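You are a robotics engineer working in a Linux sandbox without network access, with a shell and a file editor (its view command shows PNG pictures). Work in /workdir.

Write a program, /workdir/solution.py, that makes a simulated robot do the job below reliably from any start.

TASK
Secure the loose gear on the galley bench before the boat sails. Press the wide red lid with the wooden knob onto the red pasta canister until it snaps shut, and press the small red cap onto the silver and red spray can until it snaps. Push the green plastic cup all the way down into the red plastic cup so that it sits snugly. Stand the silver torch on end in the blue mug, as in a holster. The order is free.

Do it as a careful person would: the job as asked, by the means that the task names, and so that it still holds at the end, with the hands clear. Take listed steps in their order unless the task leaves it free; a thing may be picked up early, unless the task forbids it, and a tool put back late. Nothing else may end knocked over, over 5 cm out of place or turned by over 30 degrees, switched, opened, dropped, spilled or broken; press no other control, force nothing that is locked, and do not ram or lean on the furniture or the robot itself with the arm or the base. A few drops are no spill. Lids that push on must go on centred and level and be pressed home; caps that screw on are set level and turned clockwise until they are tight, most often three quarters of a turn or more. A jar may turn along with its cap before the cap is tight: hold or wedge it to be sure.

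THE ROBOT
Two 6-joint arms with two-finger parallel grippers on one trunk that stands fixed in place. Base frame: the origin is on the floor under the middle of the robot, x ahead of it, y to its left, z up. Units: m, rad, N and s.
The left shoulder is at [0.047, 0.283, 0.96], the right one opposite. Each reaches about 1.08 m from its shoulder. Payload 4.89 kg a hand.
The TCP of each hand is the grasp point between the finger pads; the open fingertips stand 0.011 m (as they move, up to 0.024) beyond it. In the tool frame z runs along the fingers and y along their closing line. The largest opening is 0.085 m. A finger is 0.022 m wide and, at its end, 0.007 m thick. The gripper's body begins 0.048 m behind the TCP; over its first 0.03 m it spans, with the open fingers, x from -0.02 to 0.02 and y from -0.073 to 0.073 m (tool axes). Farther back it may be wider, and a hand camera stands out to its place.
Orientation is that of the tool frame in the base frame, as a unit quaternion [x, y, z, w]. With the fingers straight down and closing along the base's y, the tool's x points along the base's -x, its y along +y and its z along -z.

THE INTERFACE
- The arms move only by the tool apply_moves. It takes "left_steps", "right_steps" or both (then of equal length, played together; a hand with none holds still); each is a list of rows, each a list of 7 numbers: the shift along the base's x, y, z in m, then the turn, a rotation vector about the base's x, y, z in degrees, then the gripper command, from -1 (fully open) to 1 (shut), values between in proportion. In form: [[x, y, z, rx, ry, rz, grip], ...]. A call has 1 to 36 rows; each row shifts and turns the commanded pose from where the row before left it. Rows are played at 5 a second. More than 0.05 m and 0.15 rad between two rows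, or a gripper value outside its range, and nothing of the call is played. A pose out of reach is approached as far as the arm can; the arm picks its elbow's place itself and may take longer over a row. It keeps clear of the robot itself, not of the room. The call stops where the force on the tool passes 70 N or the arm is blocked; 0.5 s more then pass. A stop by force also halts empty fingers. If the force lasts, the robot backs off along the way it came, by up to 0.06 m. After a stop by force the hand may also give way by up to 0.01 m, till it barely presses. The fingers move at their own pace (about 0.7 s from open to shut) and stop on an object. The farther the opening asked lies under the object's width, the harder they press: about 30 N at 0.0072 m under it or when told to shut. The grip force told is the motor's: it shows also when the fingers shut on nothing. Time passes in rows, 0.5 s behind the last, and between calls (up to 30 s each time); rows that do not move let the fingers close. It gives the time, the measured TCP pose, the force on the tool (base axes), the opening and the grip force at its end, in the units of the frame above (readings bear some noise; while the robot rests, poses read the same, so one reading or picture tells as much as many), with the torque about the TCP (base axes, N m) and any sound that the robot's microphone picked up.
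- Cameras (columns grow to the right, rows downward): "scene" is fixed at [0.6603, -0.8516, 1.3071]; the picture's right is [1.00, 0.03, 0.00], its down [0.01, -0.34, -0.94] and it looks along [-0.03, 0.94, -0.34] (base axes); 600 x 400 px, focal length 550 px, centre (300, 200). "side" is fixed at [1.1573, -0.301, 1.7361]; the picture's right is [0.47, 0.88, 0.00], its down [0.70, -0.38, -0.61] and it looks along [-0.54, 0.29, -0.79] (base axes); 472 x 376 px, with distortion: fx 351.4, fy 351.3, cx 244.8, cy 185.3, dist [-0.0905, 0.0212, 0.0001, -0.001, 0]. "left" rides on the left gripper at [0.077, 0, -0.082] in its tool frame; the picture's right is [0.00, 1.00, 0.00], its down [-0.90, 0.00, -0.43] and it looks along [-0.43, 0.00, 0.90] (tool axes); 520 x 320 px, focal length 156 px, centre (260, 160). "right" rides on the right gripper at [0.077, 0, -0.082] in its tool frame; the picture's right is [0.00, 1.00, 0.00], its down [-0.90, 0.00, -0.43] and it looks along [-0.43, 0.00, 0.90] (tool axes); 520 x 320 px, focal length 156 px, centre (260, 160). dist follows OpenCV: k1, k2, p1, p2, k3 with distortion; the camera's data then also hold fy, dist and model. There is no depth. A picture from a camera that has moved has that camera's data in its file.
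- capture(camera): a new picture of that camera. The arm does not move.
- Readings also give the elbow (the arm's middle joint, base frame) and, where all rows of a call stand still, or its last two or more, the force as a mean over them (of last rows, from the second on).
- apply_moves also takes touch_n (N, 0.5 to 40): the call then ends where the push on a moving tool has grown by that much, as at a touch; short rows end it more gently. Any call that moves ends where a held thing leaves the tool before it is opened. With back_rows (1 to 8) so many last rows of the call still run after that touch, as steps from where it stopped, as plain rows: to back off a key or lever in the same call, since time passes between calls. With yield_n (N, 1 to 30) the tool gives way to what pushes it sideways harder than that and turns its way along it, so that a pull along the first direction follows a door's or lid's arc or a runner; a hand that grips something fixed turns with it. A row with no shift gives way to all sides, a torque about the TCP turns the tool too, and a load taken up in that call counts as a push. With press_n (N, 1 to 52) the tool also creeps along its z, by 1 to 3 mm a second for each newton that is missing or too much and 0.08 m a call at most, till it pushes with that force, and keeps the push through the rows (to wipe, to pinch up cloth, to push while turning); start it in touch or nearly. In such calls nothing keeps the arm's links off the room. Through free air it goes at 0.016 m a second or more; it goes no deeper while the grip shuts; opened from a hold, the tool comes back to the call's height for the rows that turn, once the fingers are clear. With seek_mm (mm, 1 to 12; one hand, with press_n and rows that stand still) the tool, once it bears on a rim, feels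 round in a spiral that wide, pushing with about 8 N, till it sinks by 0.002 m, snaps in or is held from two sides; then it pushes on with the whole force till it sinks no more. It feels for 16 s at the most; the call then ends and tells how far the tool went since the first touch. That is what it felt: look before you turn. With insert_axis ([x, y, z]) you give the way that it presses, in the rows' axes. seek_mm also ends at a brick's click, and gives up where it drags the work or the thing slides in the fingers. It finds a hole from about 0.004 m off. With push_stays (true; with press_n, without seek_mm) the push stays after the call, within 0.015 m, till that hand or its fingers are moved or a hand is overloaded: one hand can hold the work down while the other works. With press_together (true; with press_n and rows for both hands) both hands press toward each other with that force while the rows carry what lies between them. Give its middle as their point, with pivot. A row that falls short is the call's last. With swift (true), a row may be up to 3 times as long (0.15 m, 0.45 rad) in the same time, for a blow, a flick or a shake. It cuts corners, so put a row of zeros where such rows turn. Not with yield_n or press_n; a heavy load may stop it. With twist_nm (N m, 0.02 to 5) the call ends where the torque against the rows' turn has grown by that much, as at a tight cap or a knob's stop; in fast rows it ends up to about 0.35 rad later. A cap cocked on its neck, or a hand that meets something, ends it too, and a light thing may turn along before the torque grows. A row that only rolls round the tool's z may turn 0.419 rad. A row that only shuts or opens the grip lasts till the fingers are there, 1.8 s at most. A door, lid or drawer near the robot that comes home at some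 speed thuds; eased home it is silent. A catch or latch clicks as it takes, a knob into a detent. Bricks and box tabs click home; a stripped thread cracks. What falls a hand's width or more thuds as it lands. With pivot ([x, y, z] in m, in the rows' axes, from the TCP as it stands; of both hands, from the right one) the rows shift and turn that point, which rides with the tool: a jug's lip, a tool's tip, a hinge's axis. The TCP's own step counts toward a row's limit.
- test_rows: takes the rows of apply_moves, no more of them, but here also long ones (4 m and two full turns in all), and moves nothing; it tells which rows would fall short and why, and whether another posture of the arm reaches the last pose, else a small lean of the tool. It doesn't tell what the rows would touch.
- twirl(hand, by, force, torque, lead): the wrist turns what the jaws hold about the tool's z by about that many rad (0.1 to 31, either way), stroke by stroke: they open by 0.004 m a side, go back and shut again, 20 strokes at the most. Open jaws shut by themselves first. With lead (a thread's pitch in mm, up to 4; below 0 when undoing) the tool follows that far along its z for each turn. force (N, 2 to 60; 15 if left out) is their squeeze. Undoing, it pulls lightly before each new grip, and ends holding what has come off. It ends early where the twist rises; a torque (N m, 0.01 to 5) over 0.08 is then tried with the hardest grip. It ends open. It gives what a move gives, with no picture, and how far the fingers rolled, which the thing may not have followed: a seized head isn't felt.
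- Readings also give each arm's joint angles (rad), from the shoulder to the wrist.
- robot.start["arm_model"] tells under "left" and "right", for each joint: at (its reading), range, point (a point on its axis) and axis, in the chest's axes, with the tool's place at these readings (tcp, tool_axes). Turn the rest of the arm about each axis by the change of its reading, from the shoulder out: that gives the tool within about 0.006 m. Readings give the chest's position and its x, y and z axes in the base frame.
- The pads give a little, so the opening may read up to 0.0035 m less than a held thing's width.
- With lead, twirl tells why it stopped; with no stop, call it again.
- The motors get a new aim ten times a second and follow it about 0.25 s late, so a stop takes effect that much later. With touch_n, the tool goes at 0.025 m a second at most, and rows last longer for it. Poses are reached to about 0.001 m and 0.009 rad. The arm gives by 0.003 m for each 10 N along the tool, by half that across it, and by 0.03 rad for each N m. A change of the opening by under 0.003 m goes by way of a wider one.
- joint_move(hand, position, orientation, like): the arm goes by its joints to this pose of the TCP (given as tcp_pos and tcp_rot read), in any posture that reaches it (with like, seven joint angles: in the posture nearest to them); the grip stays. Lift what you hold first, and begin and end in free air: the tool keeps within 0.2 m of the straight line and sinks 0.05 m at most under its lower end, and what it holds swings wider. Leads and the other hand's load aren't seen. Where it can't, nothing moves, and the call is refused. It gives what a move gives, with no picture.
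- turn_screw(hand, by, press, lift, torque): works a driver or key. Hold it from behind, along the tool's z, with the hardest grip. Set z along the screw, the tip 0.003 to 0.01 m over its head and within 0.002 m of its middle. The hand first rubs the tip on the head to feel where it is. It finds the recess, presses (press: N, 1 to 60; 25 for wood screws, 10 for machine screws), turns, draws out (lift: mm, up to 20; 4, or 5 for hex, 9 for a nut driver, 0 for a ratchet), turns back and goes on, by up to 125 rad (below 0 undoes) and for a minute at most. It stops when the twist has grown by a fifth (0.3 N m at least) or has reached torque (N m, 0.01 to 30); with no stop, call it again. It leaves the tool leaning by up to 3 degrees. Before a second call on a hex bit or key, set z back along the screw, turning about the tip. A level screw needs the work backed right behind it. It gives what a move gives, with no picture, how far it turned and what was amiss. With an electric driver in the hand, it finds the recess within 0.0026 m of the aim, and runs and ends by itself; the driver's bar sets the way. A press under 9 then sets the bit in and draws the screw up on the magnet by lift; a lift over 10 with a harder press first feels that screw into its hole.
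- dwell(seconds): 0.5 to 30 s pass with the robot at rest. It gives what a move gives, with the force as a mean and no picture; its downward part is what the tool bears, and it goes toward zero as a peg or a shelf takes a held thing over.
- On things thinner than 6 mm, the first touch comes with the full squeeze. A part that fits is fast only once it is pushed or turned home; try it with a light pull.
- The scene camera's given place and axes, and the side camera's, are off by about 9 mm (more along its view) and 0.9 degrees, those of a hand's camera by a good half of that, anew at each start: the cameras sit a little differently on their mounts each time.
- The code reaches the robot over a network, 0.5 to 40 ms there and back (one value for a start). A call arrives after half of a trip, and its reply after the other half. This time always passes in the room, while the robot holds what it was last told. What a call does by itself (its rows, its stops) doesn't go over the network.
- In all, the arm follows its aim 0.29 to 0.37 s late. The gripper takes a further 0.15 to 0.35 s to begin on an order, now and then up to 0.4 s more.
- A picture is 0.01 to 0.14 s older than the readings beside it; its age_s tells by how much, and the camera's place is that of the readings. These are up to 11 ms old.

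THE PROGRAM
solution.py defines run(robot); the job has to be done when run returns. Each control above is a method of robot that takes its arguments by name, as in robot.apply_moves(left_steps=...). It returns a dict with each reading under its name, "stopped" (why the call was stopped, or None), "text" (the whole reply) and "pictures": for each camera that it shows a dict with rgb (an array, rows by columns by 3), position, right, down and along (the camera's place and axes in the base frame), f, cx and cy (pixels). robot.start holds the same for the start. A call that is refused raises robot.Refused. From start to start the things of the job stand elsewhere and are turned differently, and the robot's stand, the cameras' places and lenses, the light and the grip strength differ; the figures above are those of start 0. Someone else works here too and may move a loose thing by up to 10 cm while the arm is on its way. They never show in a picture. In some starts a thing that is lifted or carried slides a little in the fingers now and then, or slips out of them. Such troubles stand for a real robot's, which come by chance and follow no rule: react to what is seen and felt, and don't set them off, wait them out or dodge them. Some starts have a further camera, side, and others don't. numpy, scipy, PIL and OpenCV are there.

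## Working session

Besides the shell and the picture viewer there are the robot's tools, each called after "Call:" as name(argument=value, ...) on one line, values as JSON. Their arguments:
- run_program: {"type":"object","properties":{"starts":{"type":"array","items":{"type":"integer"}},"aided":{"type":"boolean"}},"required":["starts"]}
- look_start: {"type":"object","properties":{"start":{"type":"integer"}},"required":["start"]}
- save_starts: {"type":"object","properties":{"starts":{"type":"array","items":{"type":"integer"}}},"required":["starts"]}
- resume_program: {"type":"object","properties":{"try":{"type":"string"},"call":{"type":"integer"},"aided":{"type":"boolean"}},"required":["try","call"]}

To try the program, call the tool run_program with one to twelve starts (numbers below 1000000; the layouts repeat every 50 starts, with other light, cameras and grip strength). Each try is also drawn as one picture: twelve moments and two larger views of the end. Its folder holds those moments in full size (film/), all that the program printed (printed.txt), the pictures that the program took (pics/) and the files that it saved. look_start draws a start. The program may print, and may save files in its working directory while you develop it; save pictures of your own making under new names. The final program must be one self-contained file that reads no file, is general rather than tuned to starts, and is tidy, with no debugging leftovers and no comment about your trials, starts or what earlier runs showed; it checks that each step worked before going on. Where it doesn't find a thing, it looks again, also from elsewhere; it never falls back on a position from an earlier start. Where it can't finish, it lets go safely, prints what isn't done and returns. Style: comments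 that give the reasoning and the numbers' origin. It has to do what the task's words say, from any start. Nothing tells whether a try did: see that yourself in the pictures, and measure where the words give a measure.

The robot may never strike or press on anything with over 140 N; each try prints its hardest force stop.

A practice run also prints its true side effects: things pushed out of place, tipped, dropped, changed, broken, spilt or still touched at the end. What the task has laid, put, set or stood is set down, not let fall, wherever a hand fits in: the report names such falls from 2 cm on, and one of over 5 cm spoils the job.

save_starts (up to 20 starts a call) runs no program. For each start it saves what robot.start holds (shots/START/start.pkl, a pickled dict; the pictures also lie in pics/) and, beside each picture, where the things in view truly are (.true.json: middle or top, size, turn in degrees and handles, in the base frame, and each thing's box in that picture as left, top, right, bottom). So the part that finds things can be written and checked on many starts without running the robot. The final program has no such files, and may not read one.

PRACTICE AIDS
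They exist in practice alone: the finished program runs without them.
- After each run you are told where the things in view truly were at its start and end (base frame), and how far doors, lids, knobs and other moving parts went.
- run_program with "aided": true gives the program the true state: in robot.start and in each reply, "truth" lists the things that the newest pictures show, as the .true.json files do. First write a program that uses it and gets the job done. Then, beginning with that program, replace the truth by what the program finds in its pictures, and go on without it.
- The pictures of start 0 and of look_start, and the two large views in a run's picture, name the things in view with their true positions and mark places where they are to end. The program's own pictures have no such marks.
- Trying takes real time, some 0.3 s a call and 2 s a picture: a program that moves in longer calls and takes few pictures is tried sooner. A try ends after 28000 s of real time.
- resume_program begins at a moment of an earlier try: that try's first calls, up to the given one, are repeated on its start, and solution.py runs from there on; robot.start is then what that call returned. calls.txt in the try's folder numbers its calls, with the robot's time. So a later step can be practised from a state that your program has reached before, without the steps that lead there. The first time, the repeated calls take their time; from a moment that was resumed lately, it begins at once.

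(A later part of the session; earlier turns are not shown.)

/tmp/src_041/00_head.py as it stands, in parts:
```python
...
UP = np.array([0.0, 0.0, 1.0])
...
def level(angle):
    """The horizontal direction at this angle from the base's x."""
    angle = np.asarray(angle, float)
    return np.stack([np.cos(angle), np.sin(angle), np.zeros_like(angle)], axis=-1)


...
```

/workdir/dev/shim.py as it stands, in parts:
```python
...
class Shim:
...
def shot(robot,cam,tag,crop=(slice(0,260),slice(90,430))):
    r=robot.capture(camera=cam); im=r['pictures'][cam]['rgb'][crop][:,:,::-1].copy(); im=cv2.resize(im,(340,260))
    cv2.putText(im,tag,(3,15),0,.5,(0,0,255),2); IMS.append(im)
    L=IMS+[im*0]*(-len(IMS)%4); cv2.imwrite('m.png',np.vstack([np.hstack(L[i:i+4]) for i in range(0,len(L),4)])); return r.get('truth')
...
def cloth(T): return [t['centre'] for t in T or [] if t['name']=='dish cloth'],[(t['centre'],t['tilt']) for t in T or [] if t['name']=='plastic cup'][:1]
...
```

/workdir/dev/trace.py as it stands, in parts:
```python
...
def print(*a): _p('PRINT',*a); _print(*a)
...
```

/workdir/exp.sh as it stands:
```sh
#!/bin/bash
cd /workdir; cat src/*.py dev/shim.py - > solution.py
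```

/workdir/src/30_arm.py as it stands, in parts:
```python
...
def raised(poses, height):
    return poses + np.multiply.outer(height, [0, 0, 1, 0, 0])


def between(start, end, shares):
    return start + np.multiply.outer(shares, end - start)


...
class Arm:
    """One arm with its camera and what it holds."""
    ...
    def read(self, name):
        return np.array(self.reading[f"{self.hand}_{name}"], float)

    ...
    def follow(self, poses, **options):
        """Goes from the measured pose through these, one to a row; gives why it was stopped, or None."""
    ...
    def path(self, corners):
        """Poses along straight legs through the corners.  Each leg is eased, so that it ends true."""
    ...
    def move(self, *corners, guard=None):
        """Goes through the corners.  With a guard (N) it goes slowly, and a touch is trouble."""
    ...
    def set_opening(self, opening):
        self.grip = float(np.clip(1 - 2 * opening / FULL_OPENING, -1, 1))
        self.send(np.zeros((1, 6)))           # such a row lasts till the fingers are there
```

View /workdir/runs/049_start222/m.png

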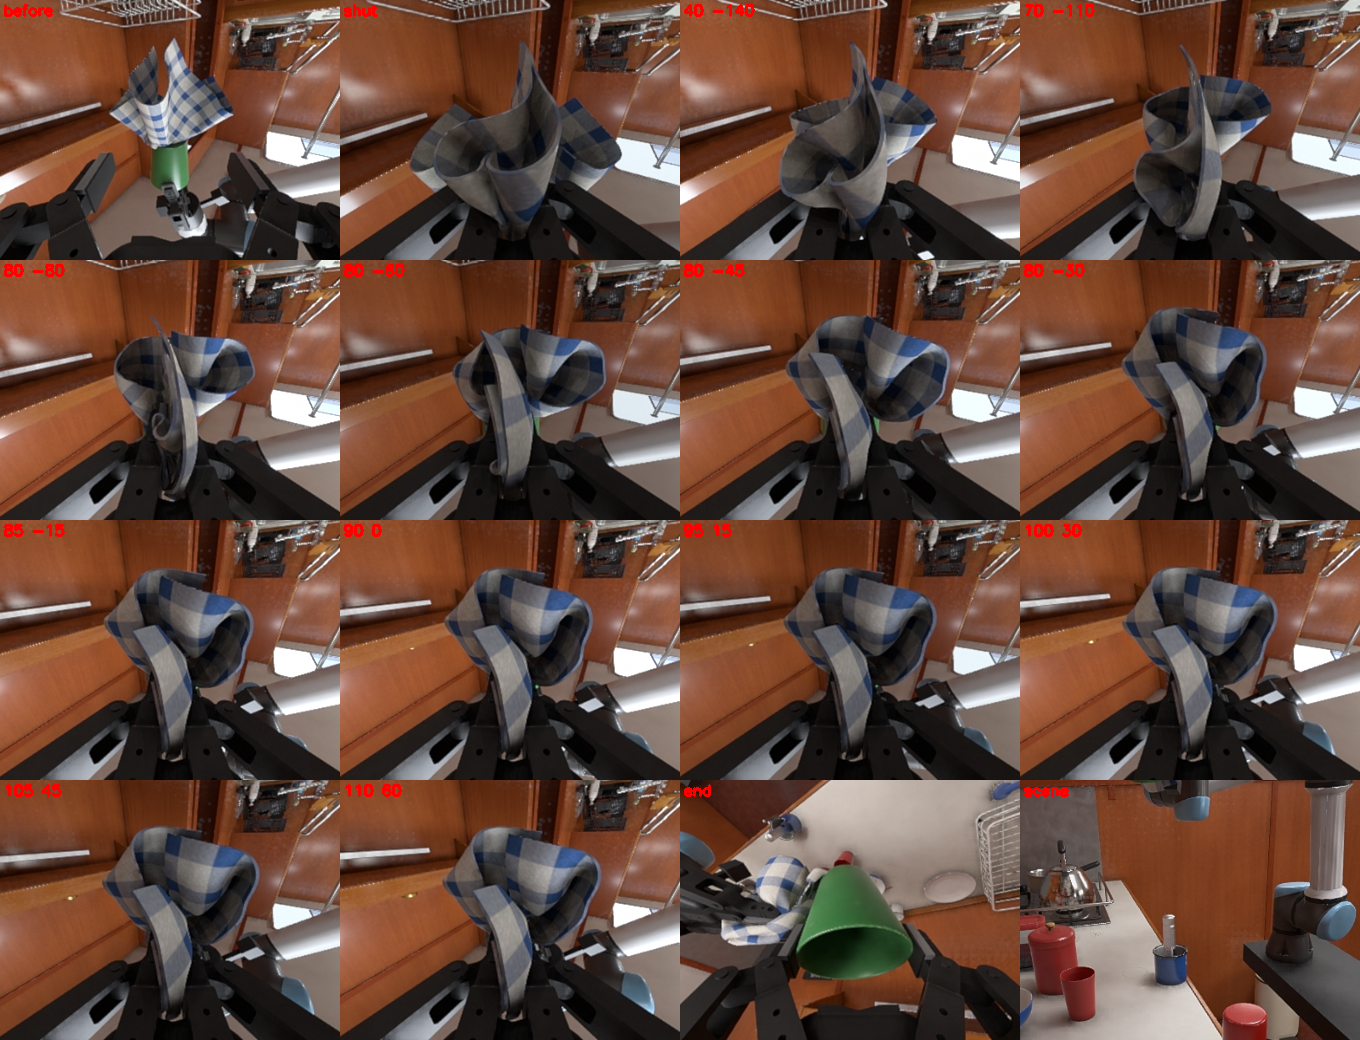

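```bash
cd /workdir && cat >> dev/shim.py <<'E'
def peel(robot,L,R,below=.035,lyaw=-120,pics=3,top=.16,gap=.004):
    p=L.pose; q=np.array([.62,.1,1.33,np.radians(lyaw),p[4]])
    L.move(raised(p,.22),q)
    foot=q[:3]-.092*UP; u=level(np.radians(60))
    def rp(d,h): return np.array([*(foot-d*u+h*UP),np.radians(60),np.radians(90)])
    def both(tag,cam='left'):
        T=shot(robot,cam,tag,(slice(20,320),slice(90,430))); c,g=cloth(T)
        print(tag,'cloth',c and (np.array(c[0])-foot),'cup',g and (np.array(g[0][0])-foot,g[0][1]))
    R.set_opening(.085); R.move(np.array([.5,-.25,1.3,np.radians(60),np.radians(45)]),rp(.14,-below)); both('before','right')
    R.move(rp(.005,-below),guard=8); R.set_opening(0); both('shut','right'); print(R.opening)
    way=[(.03,-below),(.045,-below+.008),(.055,-.015)]+[(.0287+.08*min(h,.1)+gap+.024,h) for h in np.arange(0,top,.0125)]
    for k,(d,h) in enumerate(way):
        st=R.follow(np.vstack([between(R.pose,rp(d,h),[.34,.67,1]),rp(d,h),rp(d,h)])); F=R.read('wrist_force')
        print('%3d %3d  out %.1f up %.1f  w %.4f %.4f L %s'%(d*1000,h*1000,F@u,-F[2],R.opening,R.reading['left_gripper_width'],((np.array(R.reading['left_tcp_pos'])-q[:3])*1000).round()),st or '')
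        if k%pics==pics-1: both('%d'%(h*1000))
        if np.linalg.norm(F)>35: break
    R.follow(R.path([rp(.18,h)]),touch_n=10); print(R.read('wrist_force')); both('end'); both('end','right')
    return rp
E
./exp.sh <<'E'
def run(robot):
    robot=Shim(robot); L,R=Arm(robot,'left'),Arm(robot,'right'); L.grip=1.0
    peel(robot,L,R,pics=2)
E
```

```text
(no output)
```

Call:
resume_program(try="042_start222", call=106, aided=true)

```text
start 222: the program ran to its end; ended at 293 s after 26 calls; force stops 0; side effects: beaker is still touched; dish cloth is still touched; picture: runs/050_start222/film.png
truly, at the start (base frame, m): canister middle [0.778, -0.293, 0.927], turned 26.0 degrees; penetrating oil can middle [0.505, 0.248, 0.941], turned 33.0 degrees; plastic cup middle [0.84, 0.209, 0.911], turned -51.0 degrees; spare beaker top [0.73, -0.13, 0.864], turned 49.0 degrees; torch middle [0.536, -0.026, 0.882], turned 40.0 degrees; mug blue top [0.498, -0.24, 0.864], turned -106.0 degrees; lid middle [0.61, 0.33, 0.883], turned -90.0 degrees; enamel mug middle [0.494, -0.255, 0.9], turned -106.0 degrees; dish cloth middle [0.84, 0.181, 0.862]; plastic cup middle [0.73, -0.13, 0.91], turned 49.0 degrees; dish brush middle [0.735, 0.47, 0.88], turned -88.0 degrees
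truly, at the end (base frame, m): canister middle [0.777, -0.293, 0.927], turned 26.0 degrees; penetrating oil can middle [0.506, 0.249, 0.941], turned 33.0 degrees; plastic cup middle [0.601, 0.071, 1.331], turned 172.0 degrees; spare beaker top [0.73, -0.13, 0.864], turned 49.0 degrees; torch middle [0.497, -0.239, 0.946], turned -61.0 degrees; mug blue top [0.498, -0.24, 0.864], turned -106.0 degrees; dish cloth middle [0.562, 0.009, 1.284]; lid middle [0.506, 0.249, 1.013], turned -99.0 degrees
truly, parts that move: top drawer unit drawer slides from 0 (shut) to 475 (open) mm: 0 at the start, 0 to 0 on the way, 0 at the end; second drawer unit drawer slides from 0 (shut) to 475 (open) mm: 0 at the start, 0 to 0 on the way, 0 at the end
before cloth [-0.005 -0.002 -0.062] cup (array([-0.001, -0.001,  0.051]), 0)
shut cloth [ 0.004  0.    -0.061] cup (array([0.   , 0.   , 0.051]), 0)
0.0044
 30 -35  out 2.6 up -2.8  w 0.0044 0.0733 L [-1. -1. -1.] 
 45 -27  out 1.5 up -1.0  w 0.0044 0.0733 L [-0. -1. -0.] 
-27 cloth [-0.018 -0.034 -0.055] cup (array([-0.003, -0.005,  0.051]), 6)
 55 -15  out 2.0 up 0.8  w 0.0044 0.0733 L [-1. -1. -0.] 
 56   0  out -3.2 up 10.9  w 0.0044 0.0733 L [-0.  1.  4.] 
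0 cloth [-0.027 -0.043 -0.032] cup (array([-0.005, -0.006,  0.056]), 10)
 57  12  out -12.0 up 26.5  w 0.0044 0.0733 L [-1.  5.  8.] 
 58  25  out -10.0 up 7.4  w 0.0044 0.0733 L [-2.  4.  6.] 
25 cloth [-0.025 -0.045 -0.002] cup (array([-0.004, -0.003,  0.082]), 25)
 59  37  out -4.1 up 21.7  w 0.0044 0.0752 L [-1.  7.  9.] 
 60  50  out -16.9 up 26.0  w 0.0044 0.0762 L [ 1. 10. 11.] 
50 cloth [-0.029 -0.049  0.017] cup (array([-0.005,  0.001,  0.093]), 34)
 61  62  out -38.8 up 51.5  w 0.0044 0.0769 L [ 1. 13. 17.] 
[ 0.   0.5 -3.4]
end cloth [-0.058 -0.091  0.047] cup (array([-0.019, -0.029,  0.093]), 61)
end cloth [-0.058 -0.091  0.046] cup (array([-0.019, -0.029,  0.093]), 61)
```

```bash
cd /workdir; ls; wc -l src/*.py; cat build.sh; cat src/00_head.py src/10_things.py
```

```text
build.sh
crop.py
dev
exp.sh
hand.py
mont.py
pics
runs
shots
show.py
solution.py
src
start0
sum.py
summ.py
tr.sh
v
   53 src/00_head.py
  127 src/10_things.py
  370 src/20_vision.py
  180 src/30_arm.py
  141 src/40_plan.py
  194 src/50_bench.py
  326 src/60_galley.py
 1391 total
#!/bin/bash
cd /workdir; cat src/*.py > solution.py
[ "$1" = final ] || cat dev/trace.py >> solution.py
python3 -m pyflakes solution.py 2>/dev/null | head; python3 -c "import ast;ast.parse(open('solution.py').read())"; wc -l solution.py
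"""Secure the loose gear on the galley bench: two snap lids, two cups and a torch.

Every thing of the job is a solid of revolution of known profile.  The hand
cameras find the things by their outlines, and the same outlines calibrate the
cameras' mounts.  Each step then chooses a hand and a grasp that reach and keep
clear, looks again on the way in, measures the thing in the fingers, sets it
down by touch and presses it home.

Units are m, rad and N; places are in the base frame.
"""
from contextlib import suppress
from dataclasses import dataclass
from itertools import islice, product

import cv2
import numpy as np
from scipy import ndimage
from scipy.linalg import block_diag
from scipy.spatial.transform import Rotation

BENCH = 0.86                      # height of the bench top
FULL_OPENING = 0.085
UP = np.array([0.0, 0.0, 1.0])
HANDS = ("left", "right")


def unit(v):
    return v / np.maximum(np.linalg.norm(v, axis=-1, keepdims=True), 1e-9)


def dot(a, b):
    return np.sum(a * b, axis=-1)


def ramp(x, low, high):
    """0 below low, 1 above high and linear between."""
    return np.clip((x - low) / (high - low), 0.0, 1.0)


def turn(rotation_vector):
    return Rotation.from_rotvec(rotation_vector).as_matrix()


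def level(angle):
    """The horizontal direction at this angle from the base's x."""
    angle = np.asarray(angle, float)
    return np.stack([np.cos(angle), np.sin(angle), np.zeros_like(angle)], axis=-1)


def bearing(v):
    return np.arctan2(v[1], v[0])


# ---------------------------------------------------------------- the things

class Kind:
    """A solid of revolution.  All its measures are given in mm and kept in m.

    The profile lists (height, radius) from the foot up.  The outline borders on the colour
    up to the height painted.  creases are the profile's corners that show as a line whenever
    they face the camera.  A handle stands out that far, on any side.
    """

    def __init__(self, name, profile, colour, painted=1000, creases=(), handle=0):
        self.name, self.colour, self.creases = name, colour, creases
        self.painted, self.handle = painted / 1000, handle / 1000
        self.z, self.r = np.array(profile, float).T / 1000
        self.height, self.radius = self.z[-1], self.r.max()
        # Outward normals (axial, radial) of the foot, each band of the wall and the top.
        walls = unit(np.c_[-np.diff(self.r), np.diff(self.z)])
        self.normals = np.vstack([[-1, 0], walls, [1, 0]])


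# The profiles are the things' own measures, as their outlines give them from close by.
CUP_PROFILE = [(0, 26), (4, 28.7), (100, 36.4)]
CANISTER = Kind("pasta canister", [(0, 51), (2, 52.8), (135, 52.5)], "red", painted=134, creases=(2,))
LID = Kind("canister lid", [(0, 54.7), (14, 54.8), (19, 50), (26, 5), (32, 5), (35, 9.5), (39, 10.5), (43, 7)],
           "red", painted=20)
CAN = Kind("spray can", [(0, 32), (125.5, 31.9), (138, 26.6), (146, 16), (150, 15.7), (150.1, 8), (161, 7.7)],
           "silver", painted=0, creases=(1, 4))
CAP = Kind("spray can cap", [(0, 31.7), (41, 31.8), (46, 28)], "red")
RED_CUP = Kind("red cup", CUP_PROFILE, "red", creases=(2,))
GREEN_CUP = Kind("green cup", CUP_PROFILE, "green", creases=(2,))
MUG = Kind("blue mug", [(0, 37), (5, 40), (78, 42.4)], "blue", painted=77, creases=(2,), handle=33)
TORCH = Kind("torch", [(0, 21.5), (40, 21.5), (62, 14), (166, 14)], "silver", painted=0)


@dataclass
class Thing:
    kind: Kind
    foot: np.ndarray      # middle of the foot (of the torch: of its lens)
    axis: np.ndarray      # unit vector from the foot to the top

    def at(self, height):
        return self.foot + height * self.axis

    @property
    def middle(self):
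        return self.at(self.kind.height / 2)

    @property
    def upright(self):
        return self.axis[2] > 0.9

    def moved(self, rotation, shift):
        """The same thing after x -> rotation @ x + shift."""
        return Thing(self.kind, rotation @ self.foot + shift, rotation @ self.axis)

    def distance(self, points, with_handle=False):
        """Distance of points from the surface, negative inside; hollows count as solid."""
        offset = points - self.foot
        z = offset @ self.axis
        radial = np.sqrt(np.maximum(dot(offset, offset) - z * z, 0.0))
        beside = radial - np.interp(z, self.kind.z, self.kind.r) - with_handle * self.kind.handle
        beyond = np.maximum(-z, z - self.kind.height)
        return np.hypot(np.maximum(beside, 0), np.maximum(beyond, 0)) + np.minimum(np.maximum(beside, beyond), 0)

    def surface(self):
        """Rings of points on the wall, at most 0.03 apart."""
        heights = np.linspace(0, self.kind.height, 2 + int(self.kind.height / 0.03))
        ring = level(np.arange(12) * np.pi / 6) @ Rotation.align_vectors([self.axis], [UP])[0].as_matrix().T
        return np.vstack([self.at(h) + np.interp(h, self.kind.z, self.kind.r) * ring for h in heights])


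def laid(kind, place, yaw):
    """A thing on its side with its middle over the place and its top toward the yaw."""
    # It rests on the line that touches its profile on both sides of its middle.
    slopes = np.linspace(-0.15, 0.15, 61)
    heights = np.max(kind.r - slopes[:, None] * (kind.z - kind.height / 2), axis=1)
    axis = unit(level(yaw) + slopes[heights.argmin()] * UP)
    return Thing(kind, np.append(place[:2], BENCH + heights.min()) - kind.height / 2 * axis, axis)


def outline(kind, feet, axes, eye, gap):
    """The outlines that an eye sees of many placements of a kind, a point about every gap.

    Gives, for each point: the placement's index, the point's height on the thing, the point,
    and the outward normal of the plane through the eye and the outline there.
    """
    to_eye = eye - feet
    above = dot(to_eye, axes)[:, None]
    toward = to_eye - above * axes
    away = np.maximum(np.linalg.norm(toward, axis=1), 1e-6)[:, None]
    toward = toward / away
    parts = []      # height, radius, angle from the eye's side, tangent (axial, radial, round), shown

    # A corner of the profile is on the outline where only one of its two faces is seen.
    # Tangents run counterclockwise as the eye sees them.
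    for i, (z, r) in enumerate(zip(kind.z, kind.r)):
        lower, upper = kind.normals[i], kind.normals[i + 1]
        if lower[1] * upper[0] - lower[0] * upper[1] < 0:
            continue                                     # a groove hides behind its faces
        count = max(4, int(2 * np.pi * r / gap))
        phi = (np.arange(count) + 0.5) * 2 * np.pi / count
        sees_lower, sees_upper = (n[1] * (away * np.cos(phi) - r) + n[0] * (above - z) > 0 for n in (lower, upper))
        shown = (sees_lower != sees_upper) | (sees_lower & (i in kind.creases))
        parts.append((z, r, phi, 0.0, 0.0, np.where(sees_lower, -1.0, 1.0), shown))
    # A band of the wall is on the outline along the two lines where the sight grazes it.
    for i, (nz, nr) in enumerate(kind.normals[1:-1]):
        dz, dr = kind.z[i + 1] - kind.z[i], kind.r[i + 1] - kind.r[i]
        count = int(round(dz / gap))
        share = (np.arange(count) + 0.5) / max(count, 1)
        cosine = (kind.r[i] - nz * (above - kind.z[i]) / nr) / away
        for side in (1, -1):
            parts.append((kind.z[i] + share * dz, kind.r[i] + share * dr, side * np.arccos(np.clip(cosine, -1, 1)),
                          side * dz, side * dr, 0.0, np.abs(cosine) < 1))
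    *columns, shown = (np.concatenate(c, axis=1) for c in zip(*(np.broadcast_arrays(*p) for p in parts)))
    which = np.nonzero(shown)[0]
    z, r, phi, axial, radial, around = (column[shown][:, None] for column in columns)
    axis, toward, beside = axes[which], toward[which], np.cross(axes, toward)[which]
    cos, sin = np.cos(phi), np.sin(phi)
    outward = cos * toward + sin * beside
    points = feet[which] + z * axis + r * outward
    tangents = axial * axis + radial * outward + around * (cos * beside - sin * toward)
    normals = np.cross(unit(points - eye), unit(tangents))
    # A line that runs along the sight is short in the picture, so its points are thinned out.
    kept = np.arange(len(points)) * 0.618 % 1 < 2 * np.linalg.norm(normals, axis=1)
    return which[kept], z[kept, 0], points[kept], normals[kept]
```

```bash
cd /workdir; cat src/60_galley.py
```

```text
# ---------------------------------------------------------------- the work

EASY = 1.5                # a plan with less strain is not worth a regrasp


class Galley(Bench):
    """The steps of the work."""

    def __init__(self, robot):
        super().__init__(robot)
        self.home = set()             # the jobs whose thing was heard or felt to go home
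        self.presses = 0              # how often the present job's thing was pressed since it was put on
        self.failed = []              # the grasps that met something on the way in, or came up empty

    def seat(self, job):
        """The job's thing as it is to end."""
        return Thing(job.kind, self.things[job.target].at(job.seat), UP)

    def on_target(self, job, thing):
        """Whether the thing's foot is on or in the target."""
        if job.target not in self.things:
            return False
        offset = thing.foot - self.seat(job).foot
        return np.linalg.norm(offset[:2]) < 0.03 and -0.015 < offset[2] < job.target.height - job.seat + 0.015

    def headroom(self, job, goal):
        """How far above its goal a load is clear, even if it slides as far as it can and still be held."""
        rim = job.target.height - job.seat if self.on_target(job, goal) else 0
        return rim + max(0.025, job.kind.height - job.hold)

    def placing_costs(self, job, arm, held, goal):
        """What it costs, at each of the placings, to bring the load to a goal and let go of it."""
        poses = placings(held, goal)
        handled = [goal] + ([self.things[job.target]] if self.on_target(job, goal) else [])
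        costs = sum(share * self.costs(arm, raised(poses, lift), job.opening, held, handled)
                    for share, lift in ((1, 0), (0.5, self.headroom(job, goal))))
        # Leaning the other way, the camera sees less of what lies below the load.
        return costs + 0.3 * poses[:, 4] ** 2 + 0.3 * ramp(-poses[:, 4], 0.3, 1.0) * goal.upright

    def choose(self, job, thing, goal):
        """The least strain with which the thing is brought to a goal, and the arm and the grasp for that."""
        poses = grasps(job, thing)
        bias = 0.3 * poses[:, 4] ** 2
        for failed in self.failed:    # shun its closing line and its lean
            if np.linalg.norm(failed[:3] - thing.at(job.hold)) < 0.04:
                bias += np.cos(poses[:, 3] - failed[3]) ** 2 * np.cos(poses[:, 4] - failed[4]) ** 4
        options = [(np.inf, None, None)]
        for arm in self.arms:
            taking = sum(share * self.costs(arm, raised(poses, lift), job.opening, handled=[thing])
                         for share, lift in ((1, 0), (0.3, 0.05), (0.3, 0.11)))
            taking += bias + 0.02 * np.abs(np.nan_to_num(posture(arm.hand, poses)[0][:, 5]))
            putting = {}              # it depends only on how the thing lies in the fingers
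            for pose, cost in zip(poses[np.isfinite(taking)], taking[np.isfinite(taking)]):
                held = in_tool(thing, pose)
                key = tuple(np.round(held.axis[::2], 2))
                if key not in putting:
                    putting[key] = self.placing_costs(job, arm, held, goal).min()
                options.append((cost + putting[key], arm, pose))
        return min(options, key=lambda option: option[0])

    def fetch(self, job):
        """Picks the thing up for its seat.  Where that is awkward, it is first put in a better place."""
        thing = self.things[job.kind]
        cost, arm, grasp = self.choose(job, thing, self.seat(job))
        detour, least = None, cost - 0.5
        for rest in islice(self.resting_places(job.kind, thing.middle), 60):
            if cost < EASY or least < EASY:
                break
            onward = self.choose(job, rest, self.seat(job))[0]
            there, *how = self.choose(job, thing, rest) if onward < least else [np.inf]
            if there + onward < least:
                detour, least = (*how, rest), there + onward
        if detour:
            arm, grasp, rest = detour
            self.take(job, arm, grasp)
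            self.set_down(job, arm, rest)
            cost, arm, grasp = self.choose(job, rest, self.seat(job))
        if np.isinf(cost):
            raise Trouble(f"no grasp brings the {job.kind.name} to the {job.target.name}")
        self.take(job, arm, grasp)

    def take(self, job, arm, grasp):
        """Picks the thing up, looking at it again on each stage of the way down."""
        planned = self.things[job.kind]
        clear = planned.surface()[:, 2].max() - grasp[2] + 0.026      # the fingertips are then above it
        self.failed.append(grasp)     # till it has proved good
        arm.set_opening(job.opening)
        self.travel(arm, raised(grasp, clear + 0.07))
        for lift in (clear + 0.012, 0, 0):
            self.confirm(job.kind, self.look(arm))
            thing, pose = self.things[job.kind], grasp.copy()
            pose[:3] += thing.at(job.hold) - planned.at(job.hold)
            pose[3] += np.cross(planned.axis, thing.axis)[2]
            if np.linalg.norm((pose - grasp)[:3]) > 0.025 or thing.axis @ planned.axis < 0.95:
                self.failed.pop()
                raise Trouble(f"the {job.kind.name} needs another grasp")
            if np.linalg.norm(raised(pose, lift)[:3] - arm.tcp) > 0.001:
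                arm.move(raised(pose, lift), guard=4)
        arm.set_opening(0)
        if abs(arm.opening - job.width) > 0.006:
            self.lose(job.kind)
            raise Trouble(f"the fingers did not close on the {job.kind.name}")
        self.failed.pop()
        self.home.discard(job)
        self.presses = 0
        # The fingers have drawn it into their middle plane.
        arm.hold(self.things.pop(job.kind))
        arm.held = Thing(job.kind, arm.held.foot * [1, 0, 1], unit(arm.held.axis * [1, 0, 1]))
        self.rise(arm, arm.tcp[2] + self.headroom(job, planned))
        self.measure_load(job, arm, self.look(arm))

    def measure_load(self, job, arm, view):
        """Sees whether the load has slid or swung in the fingers."""
        if abs(arm.opening - job.width) > 0.012:
            raise Trouble(f"the {job.kind.name} has slipped out of the fingers")
        load, (x, y, z) = arm.load, arm.tool.T
        # Between the pads it can only swing about the closing line and slide across it, mostly down.
        freedom = block_diag([0.004 * x, 0.001 * y, 0.004 * z], [0.01 * x, 0.06 * y, 0.01 * z])
        swings = [turn(angle * y) for angle in np.radians(np.arange(-42, 43, 6))]
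        slides = [aside * np.cross(y, UP) - down * UP
                  for aside, down in product((-0.008, 0, 0.008), np.arange(-0.015, 0.066, 0.005))]
        poses = [load.moved(swing, arm.tcp - swing @ arm.tcp + slide) for swing, slide in product(swings, slides)]
        seen, sure = refit(load, poses, [view], freedom)
        # The grasp itself tells the place better than one picture does, unless that differs by over 4 mm.
        if sure > LIKELY and max(np.linalg.norm(seen.at(h) - load.at(h)) for h in (0, job.kind.height)) > 0.004:
            arm.hold(seen)

    def best_placing(self, job, arm, goal):
        """The number of the placing that suits the arm best, or None."""
        rolls = posture(arm.hand, np.vstack([arm.pose, placings(arm.held, goal)]))[0][:, 5]
        costs = self.placing_costs(job, arm, arm.held, goal) + 0.02 * np.abs(np.nan_to_num(rolls[1:] - rolls[0]))
        return costs.argmin() if np.isfinite(costs.min()) else None

    def set_down(self, job, arm, rest):
        """Sets the load down on the bench, by touch."""
        way = self.best_placing(job, arm, rest)
        if way is None:
            raise Trouble(f"the {job.kind.name} can't be set down there")
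        for lift in (0.06, 0.025):
            self.travel(arm, raised(placings(arm.held, rest)[way], lift))
            self.measure_load(job, arm, self.look(arm))
        if not arm.push(0.04, 2.5, 0.0015):
            raise Trouble(f"the {job.kind.name} did not meet the bench")
        self.let_go(job, arm, rest)

    def put_back(self, job, arm):
        """Frees the hand of a load that it can't bring home."""
        for rest in self.resting_places(job.kind, arm.load.middle):
            if self.best_placing(job, arm, rest) is not None:
                return self.set_down(job, arm, rest)
        raise Trouble(f"there is no room for the {job.kind.name}")

    def put(self, job, arm, just_found):
        """Brings the load over its seat, looks at it and, unless just found, at the target, and lowers it home."""
        way, lift = self.best_placing(job, arm, self.seat(job)), self.headroom(job, self.seat(job))
        if way is None:
            self.put_back(job, arm)
            raise Trouble(f"the {job.target.name} is out of this grasp's reach")

        def above(height):
            return raised(placings(arm.held, self.seat(job))[way], height)

        # Where the load would hide half the target from right above, look from beside it first.
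        if not just_found and self.shown(arm, self.things[job.target], above(lift)) < 100:
            for view in self.look_at(arm, self.things[job.target], above(lift + 0.01)[2], [above(0)[3:]], 1):
                self.measure_load(job, arm, view)
                self.confirm(job.target, view)
        self.travel(arm, above(lift))
        view = self.look(arm)
        self.measure_load(job, arm, view)
        if not just_found:
            self.confirm(job.target, view)

        over_rim = job.target.height - job.seat + 0.01
        arm.settle(above(lift))
        arm.settle(above(over_rim))
        arm.heard = ""
        arm.push(over_rim - 0.005, 4, 0.004)              # gently, to 5 mm above the seat
        if job.snaps and arm.tcp[2] > above(job.lead)[2]:
            arm.seek()
        early = arm.tcp[2] - above(0)[2]
        if early > job.lead and "snap" not in arm.heard:
            self.rise(arm, above(lift)[2])
            self.put_back(job, arm)   # the bench sets it straight for a new grasp
            raise Trouble(f"the {job.kind.name} met the {job.target.name} too early")
        if not arm.push(max(early, 0) + 0.012, job.push, 0.001) and "snap" not in arm.heard:
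            self.lose(job.target)
            raise Trouble(f"the {job.kind.name} did not meet the {job.target.name}")
        if "snap" in arm.heard if job.snaps else arm.tcp[2] < above(0.002)[2]:
            self.home.add(job)
        self.let_go(job, arm, self.seat(job))

    def let_go(self, job, arm, thing):
        """Opens before it lifts, or the fingers would pull a lid off again."""
        arm.set_opening(job.opening)
        arm.held = None
        self.note(thing)
        self.rise(arm, max(thing.surface()[:, 2].max(), arm.tcp[2]) + 0.05)

    def press(self, job):
        """Presses the thing home with the fingertips, which can't slide as the grip can."""
        opening, height = job.tips
        seat = Thing(job.kind, np.append(self.things[job.kind].at(height)[:2], self.seat(job).foot[2]), UP)
        poses = np.array([(*seat.at(height), yaw, lean) for yaw, lean in product(YAWS, LEANS)])
        tool = tool_axes(poses)
        # Leaning fingers meet it with their lower corners.
        poses[:, :3] -= finger_reach(opening) * tool[..., 2] + 0.011 * np.sign(poses[:, 4:].round(3)) * tool[..., 0]
        costs = np.array([self.costs(arm, poses, opening, handled=[seat, self.things[job.target]])
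                          + 2 * poses[:, 4] ** 2 - 0.02 * np.cos(poses[:, 3] - arm.pose[3])
                          + 0.1 * np.linalg.norm(arm.tcp - seat.foot) for arm in self.arms])
        if np.isinf(costs.min()):
            raise Trouble(f"the {job.kind.name} is out of reach")
        hand, way = np.unravel_index(costs.argmin(), costs.shape)
        arm, pose = self.arms[hand], poses[way]
        clear = self.things[job.kind].surface()[:, 2].max() - seat.at(height)[2] + 0.015
        arm.set_opening(opening)
        self.travel(arm, raised(pose, clear + 0.03))
        arm.settle(raised(pose, clear))
        arm.heard = ""
        self.presses += 1
        arm.push(clear + 0.004, 3, 0.003)
        met = arm.push(arm.tcp[2] - pose[2] + 0.012, job.push + 5 * self.presses, 0.001)
        if met and ("snap" in arm.heard or arm.tcp[2] < pose[2] + 0.002):
            self.home.add(job)
        self.rise(arm, pose[2] + clear + 0.025)

    def inspect(self, job):
        """Looks from two sides at the target, and at how the thing sits on it."""
        seat = self.seat(job)
        arm = min(self.arms, key=lambda arm: np.linalg.norm(arm.tcp - seat.foot))
        views = self.look_at(arm, seat, seat.at(job.kind.height)[2] + 0.05, [arm.pose[3:], (0, 0), (0, 0.45)], 2)
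        if not views:
            raise Trouble(f"the {job.target.name} can't be looked at")
        # The press may have shifted the pair.
        target = self.things[job.target]
        shifts = grid((-0.03, -0.03), (0.031, 0.031), 0.005, 0).reshape(-1, 3)
        target, sure = refit(target, [target.moved(np.eye(3), shift) for shift in shifts], views)
        if sure < 0.25:
            self.lose(job.kind)
            self.lose(job.target)
            raise Trouble(f"the {job.target.name} is not where it was")
        self.note(target, views)
        thing, sure = best_of(perched(job.kind, target, job.seat, views), views, LOOSE)
        if sure < 0.25 or covering(thing, views) < 0.5:
            self.lose(job.kind)
            raise Trouble(f"the {job.kind.name} is not on the {job.target.name}")
        self.note(thing, views)

    def sits(self, job, aside, high, tilt):
        """Whether the thing, as last seen, is within these bounds of its seat at the level of the target's top."""
        if job.kind not in self.things:
            return False
        thing, rim = self.things[job.kind], job.target.height - job.seat
        offset = thing.at(rim) - self.seat(job).at(rim)
        return np.linalg.norm(offset[:2]) < aside and -0.015 < offset[2] < high and thing.axis[2] > np.cos(tilt)

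    def done(self, job):
        """The torch may stand anywhere on the mug's floor; the others must be home by ear or touch, and look it."""
        return job in self.home and self.sits(job, 0.007, 0.005, 0.1) if job.tips else self.sits(job, 0.03, 0.015, 0.5)

    def do(self, job):
        """One attempt at a job, from wherever it stands; gives whether it is then done."""
        if self.clutter is None:
            self.survey()
        just_found = self.holder and job.target not in self.things
        for kind in [job.target, *([] if self.holder else [job.kind]), *self.lost]:
            if not self.locate(kind) and kind in (job.kind, job.target):
                raise Trouble(f"the {kind.name} is not to be seen")
        if self.done(job):
            return True
        # What its target already guides needs only a press; lifting it might take the target along.
        # But a lid that two presses don't bring home is put on anew.
        guided = self.sits(job, 0.01, job.lead + 0.004, 0.25) or self.sits(job, 0.03, job.lead / 2, 0.25)
        if job.tips and guided and not (job.snaps and self.presses > 1):
            self.press(job)
        else:
            if not self.holder:
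                self.fetch(job)
            self.put(job, self.holder, just_found)
        self.inspect(job)
        return self.done(job)

    def recover(self, job):
        """After trouble, lets things come to rest, sees what the hands still hold, and gets them clear."""
        reading = self.robot.dwell(seconds=1.0)
        for arm in self.arms:
            arm.reading = reading
            if arm.held and abs(arm.opening - job.width) > 0.012:
                self.lost[job.kind], arm.held = arm.load.middle, None
            if arm.held is None and arm.grip > 0.9:
                arm.set_opening(job.opening)
            self.rise(arm, arm.safe_height)

    def finish(self, job):
        """Works at a job till it is done or plainly can't be; gives whether it is."""
        self.presses = 0
        for attempt in range(8):
            try:
                if attempt:
                    self.recover(job)
                if self.do(job):
                    return True
            except (Trouble, self.robot.Refused) as trouble:
                print(f"Beginning again: {trouble}.")
        for _ in range(2):
            with suppress(Trouble, self.robot.Refused):
                self.recover(job)
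                if self.holder:
                    self.put_back(job, self.holder)
        if self.holder:               # as a last resort, lower it onto whatever lies below
            arm = self.holder
            with suppress(Trouble, self.robot.Refused):
                arm.push(arm.tcp[2] - BENCH, 2.5, 0.005)
                self.let_go(job, arm, arm.load)
            arm.held = None
        return False


def run(robot):
    galley = Galley(robot)
    for job in JOBS:
        if not galley.finish(job):
            print(f"Not done: {job.text}.")
    for arm in galley.arms:
        with suppress(Trouble, robot.Refused):            # the hands touch nothing already
            galley.rise(arm, arm.safe_height)
```

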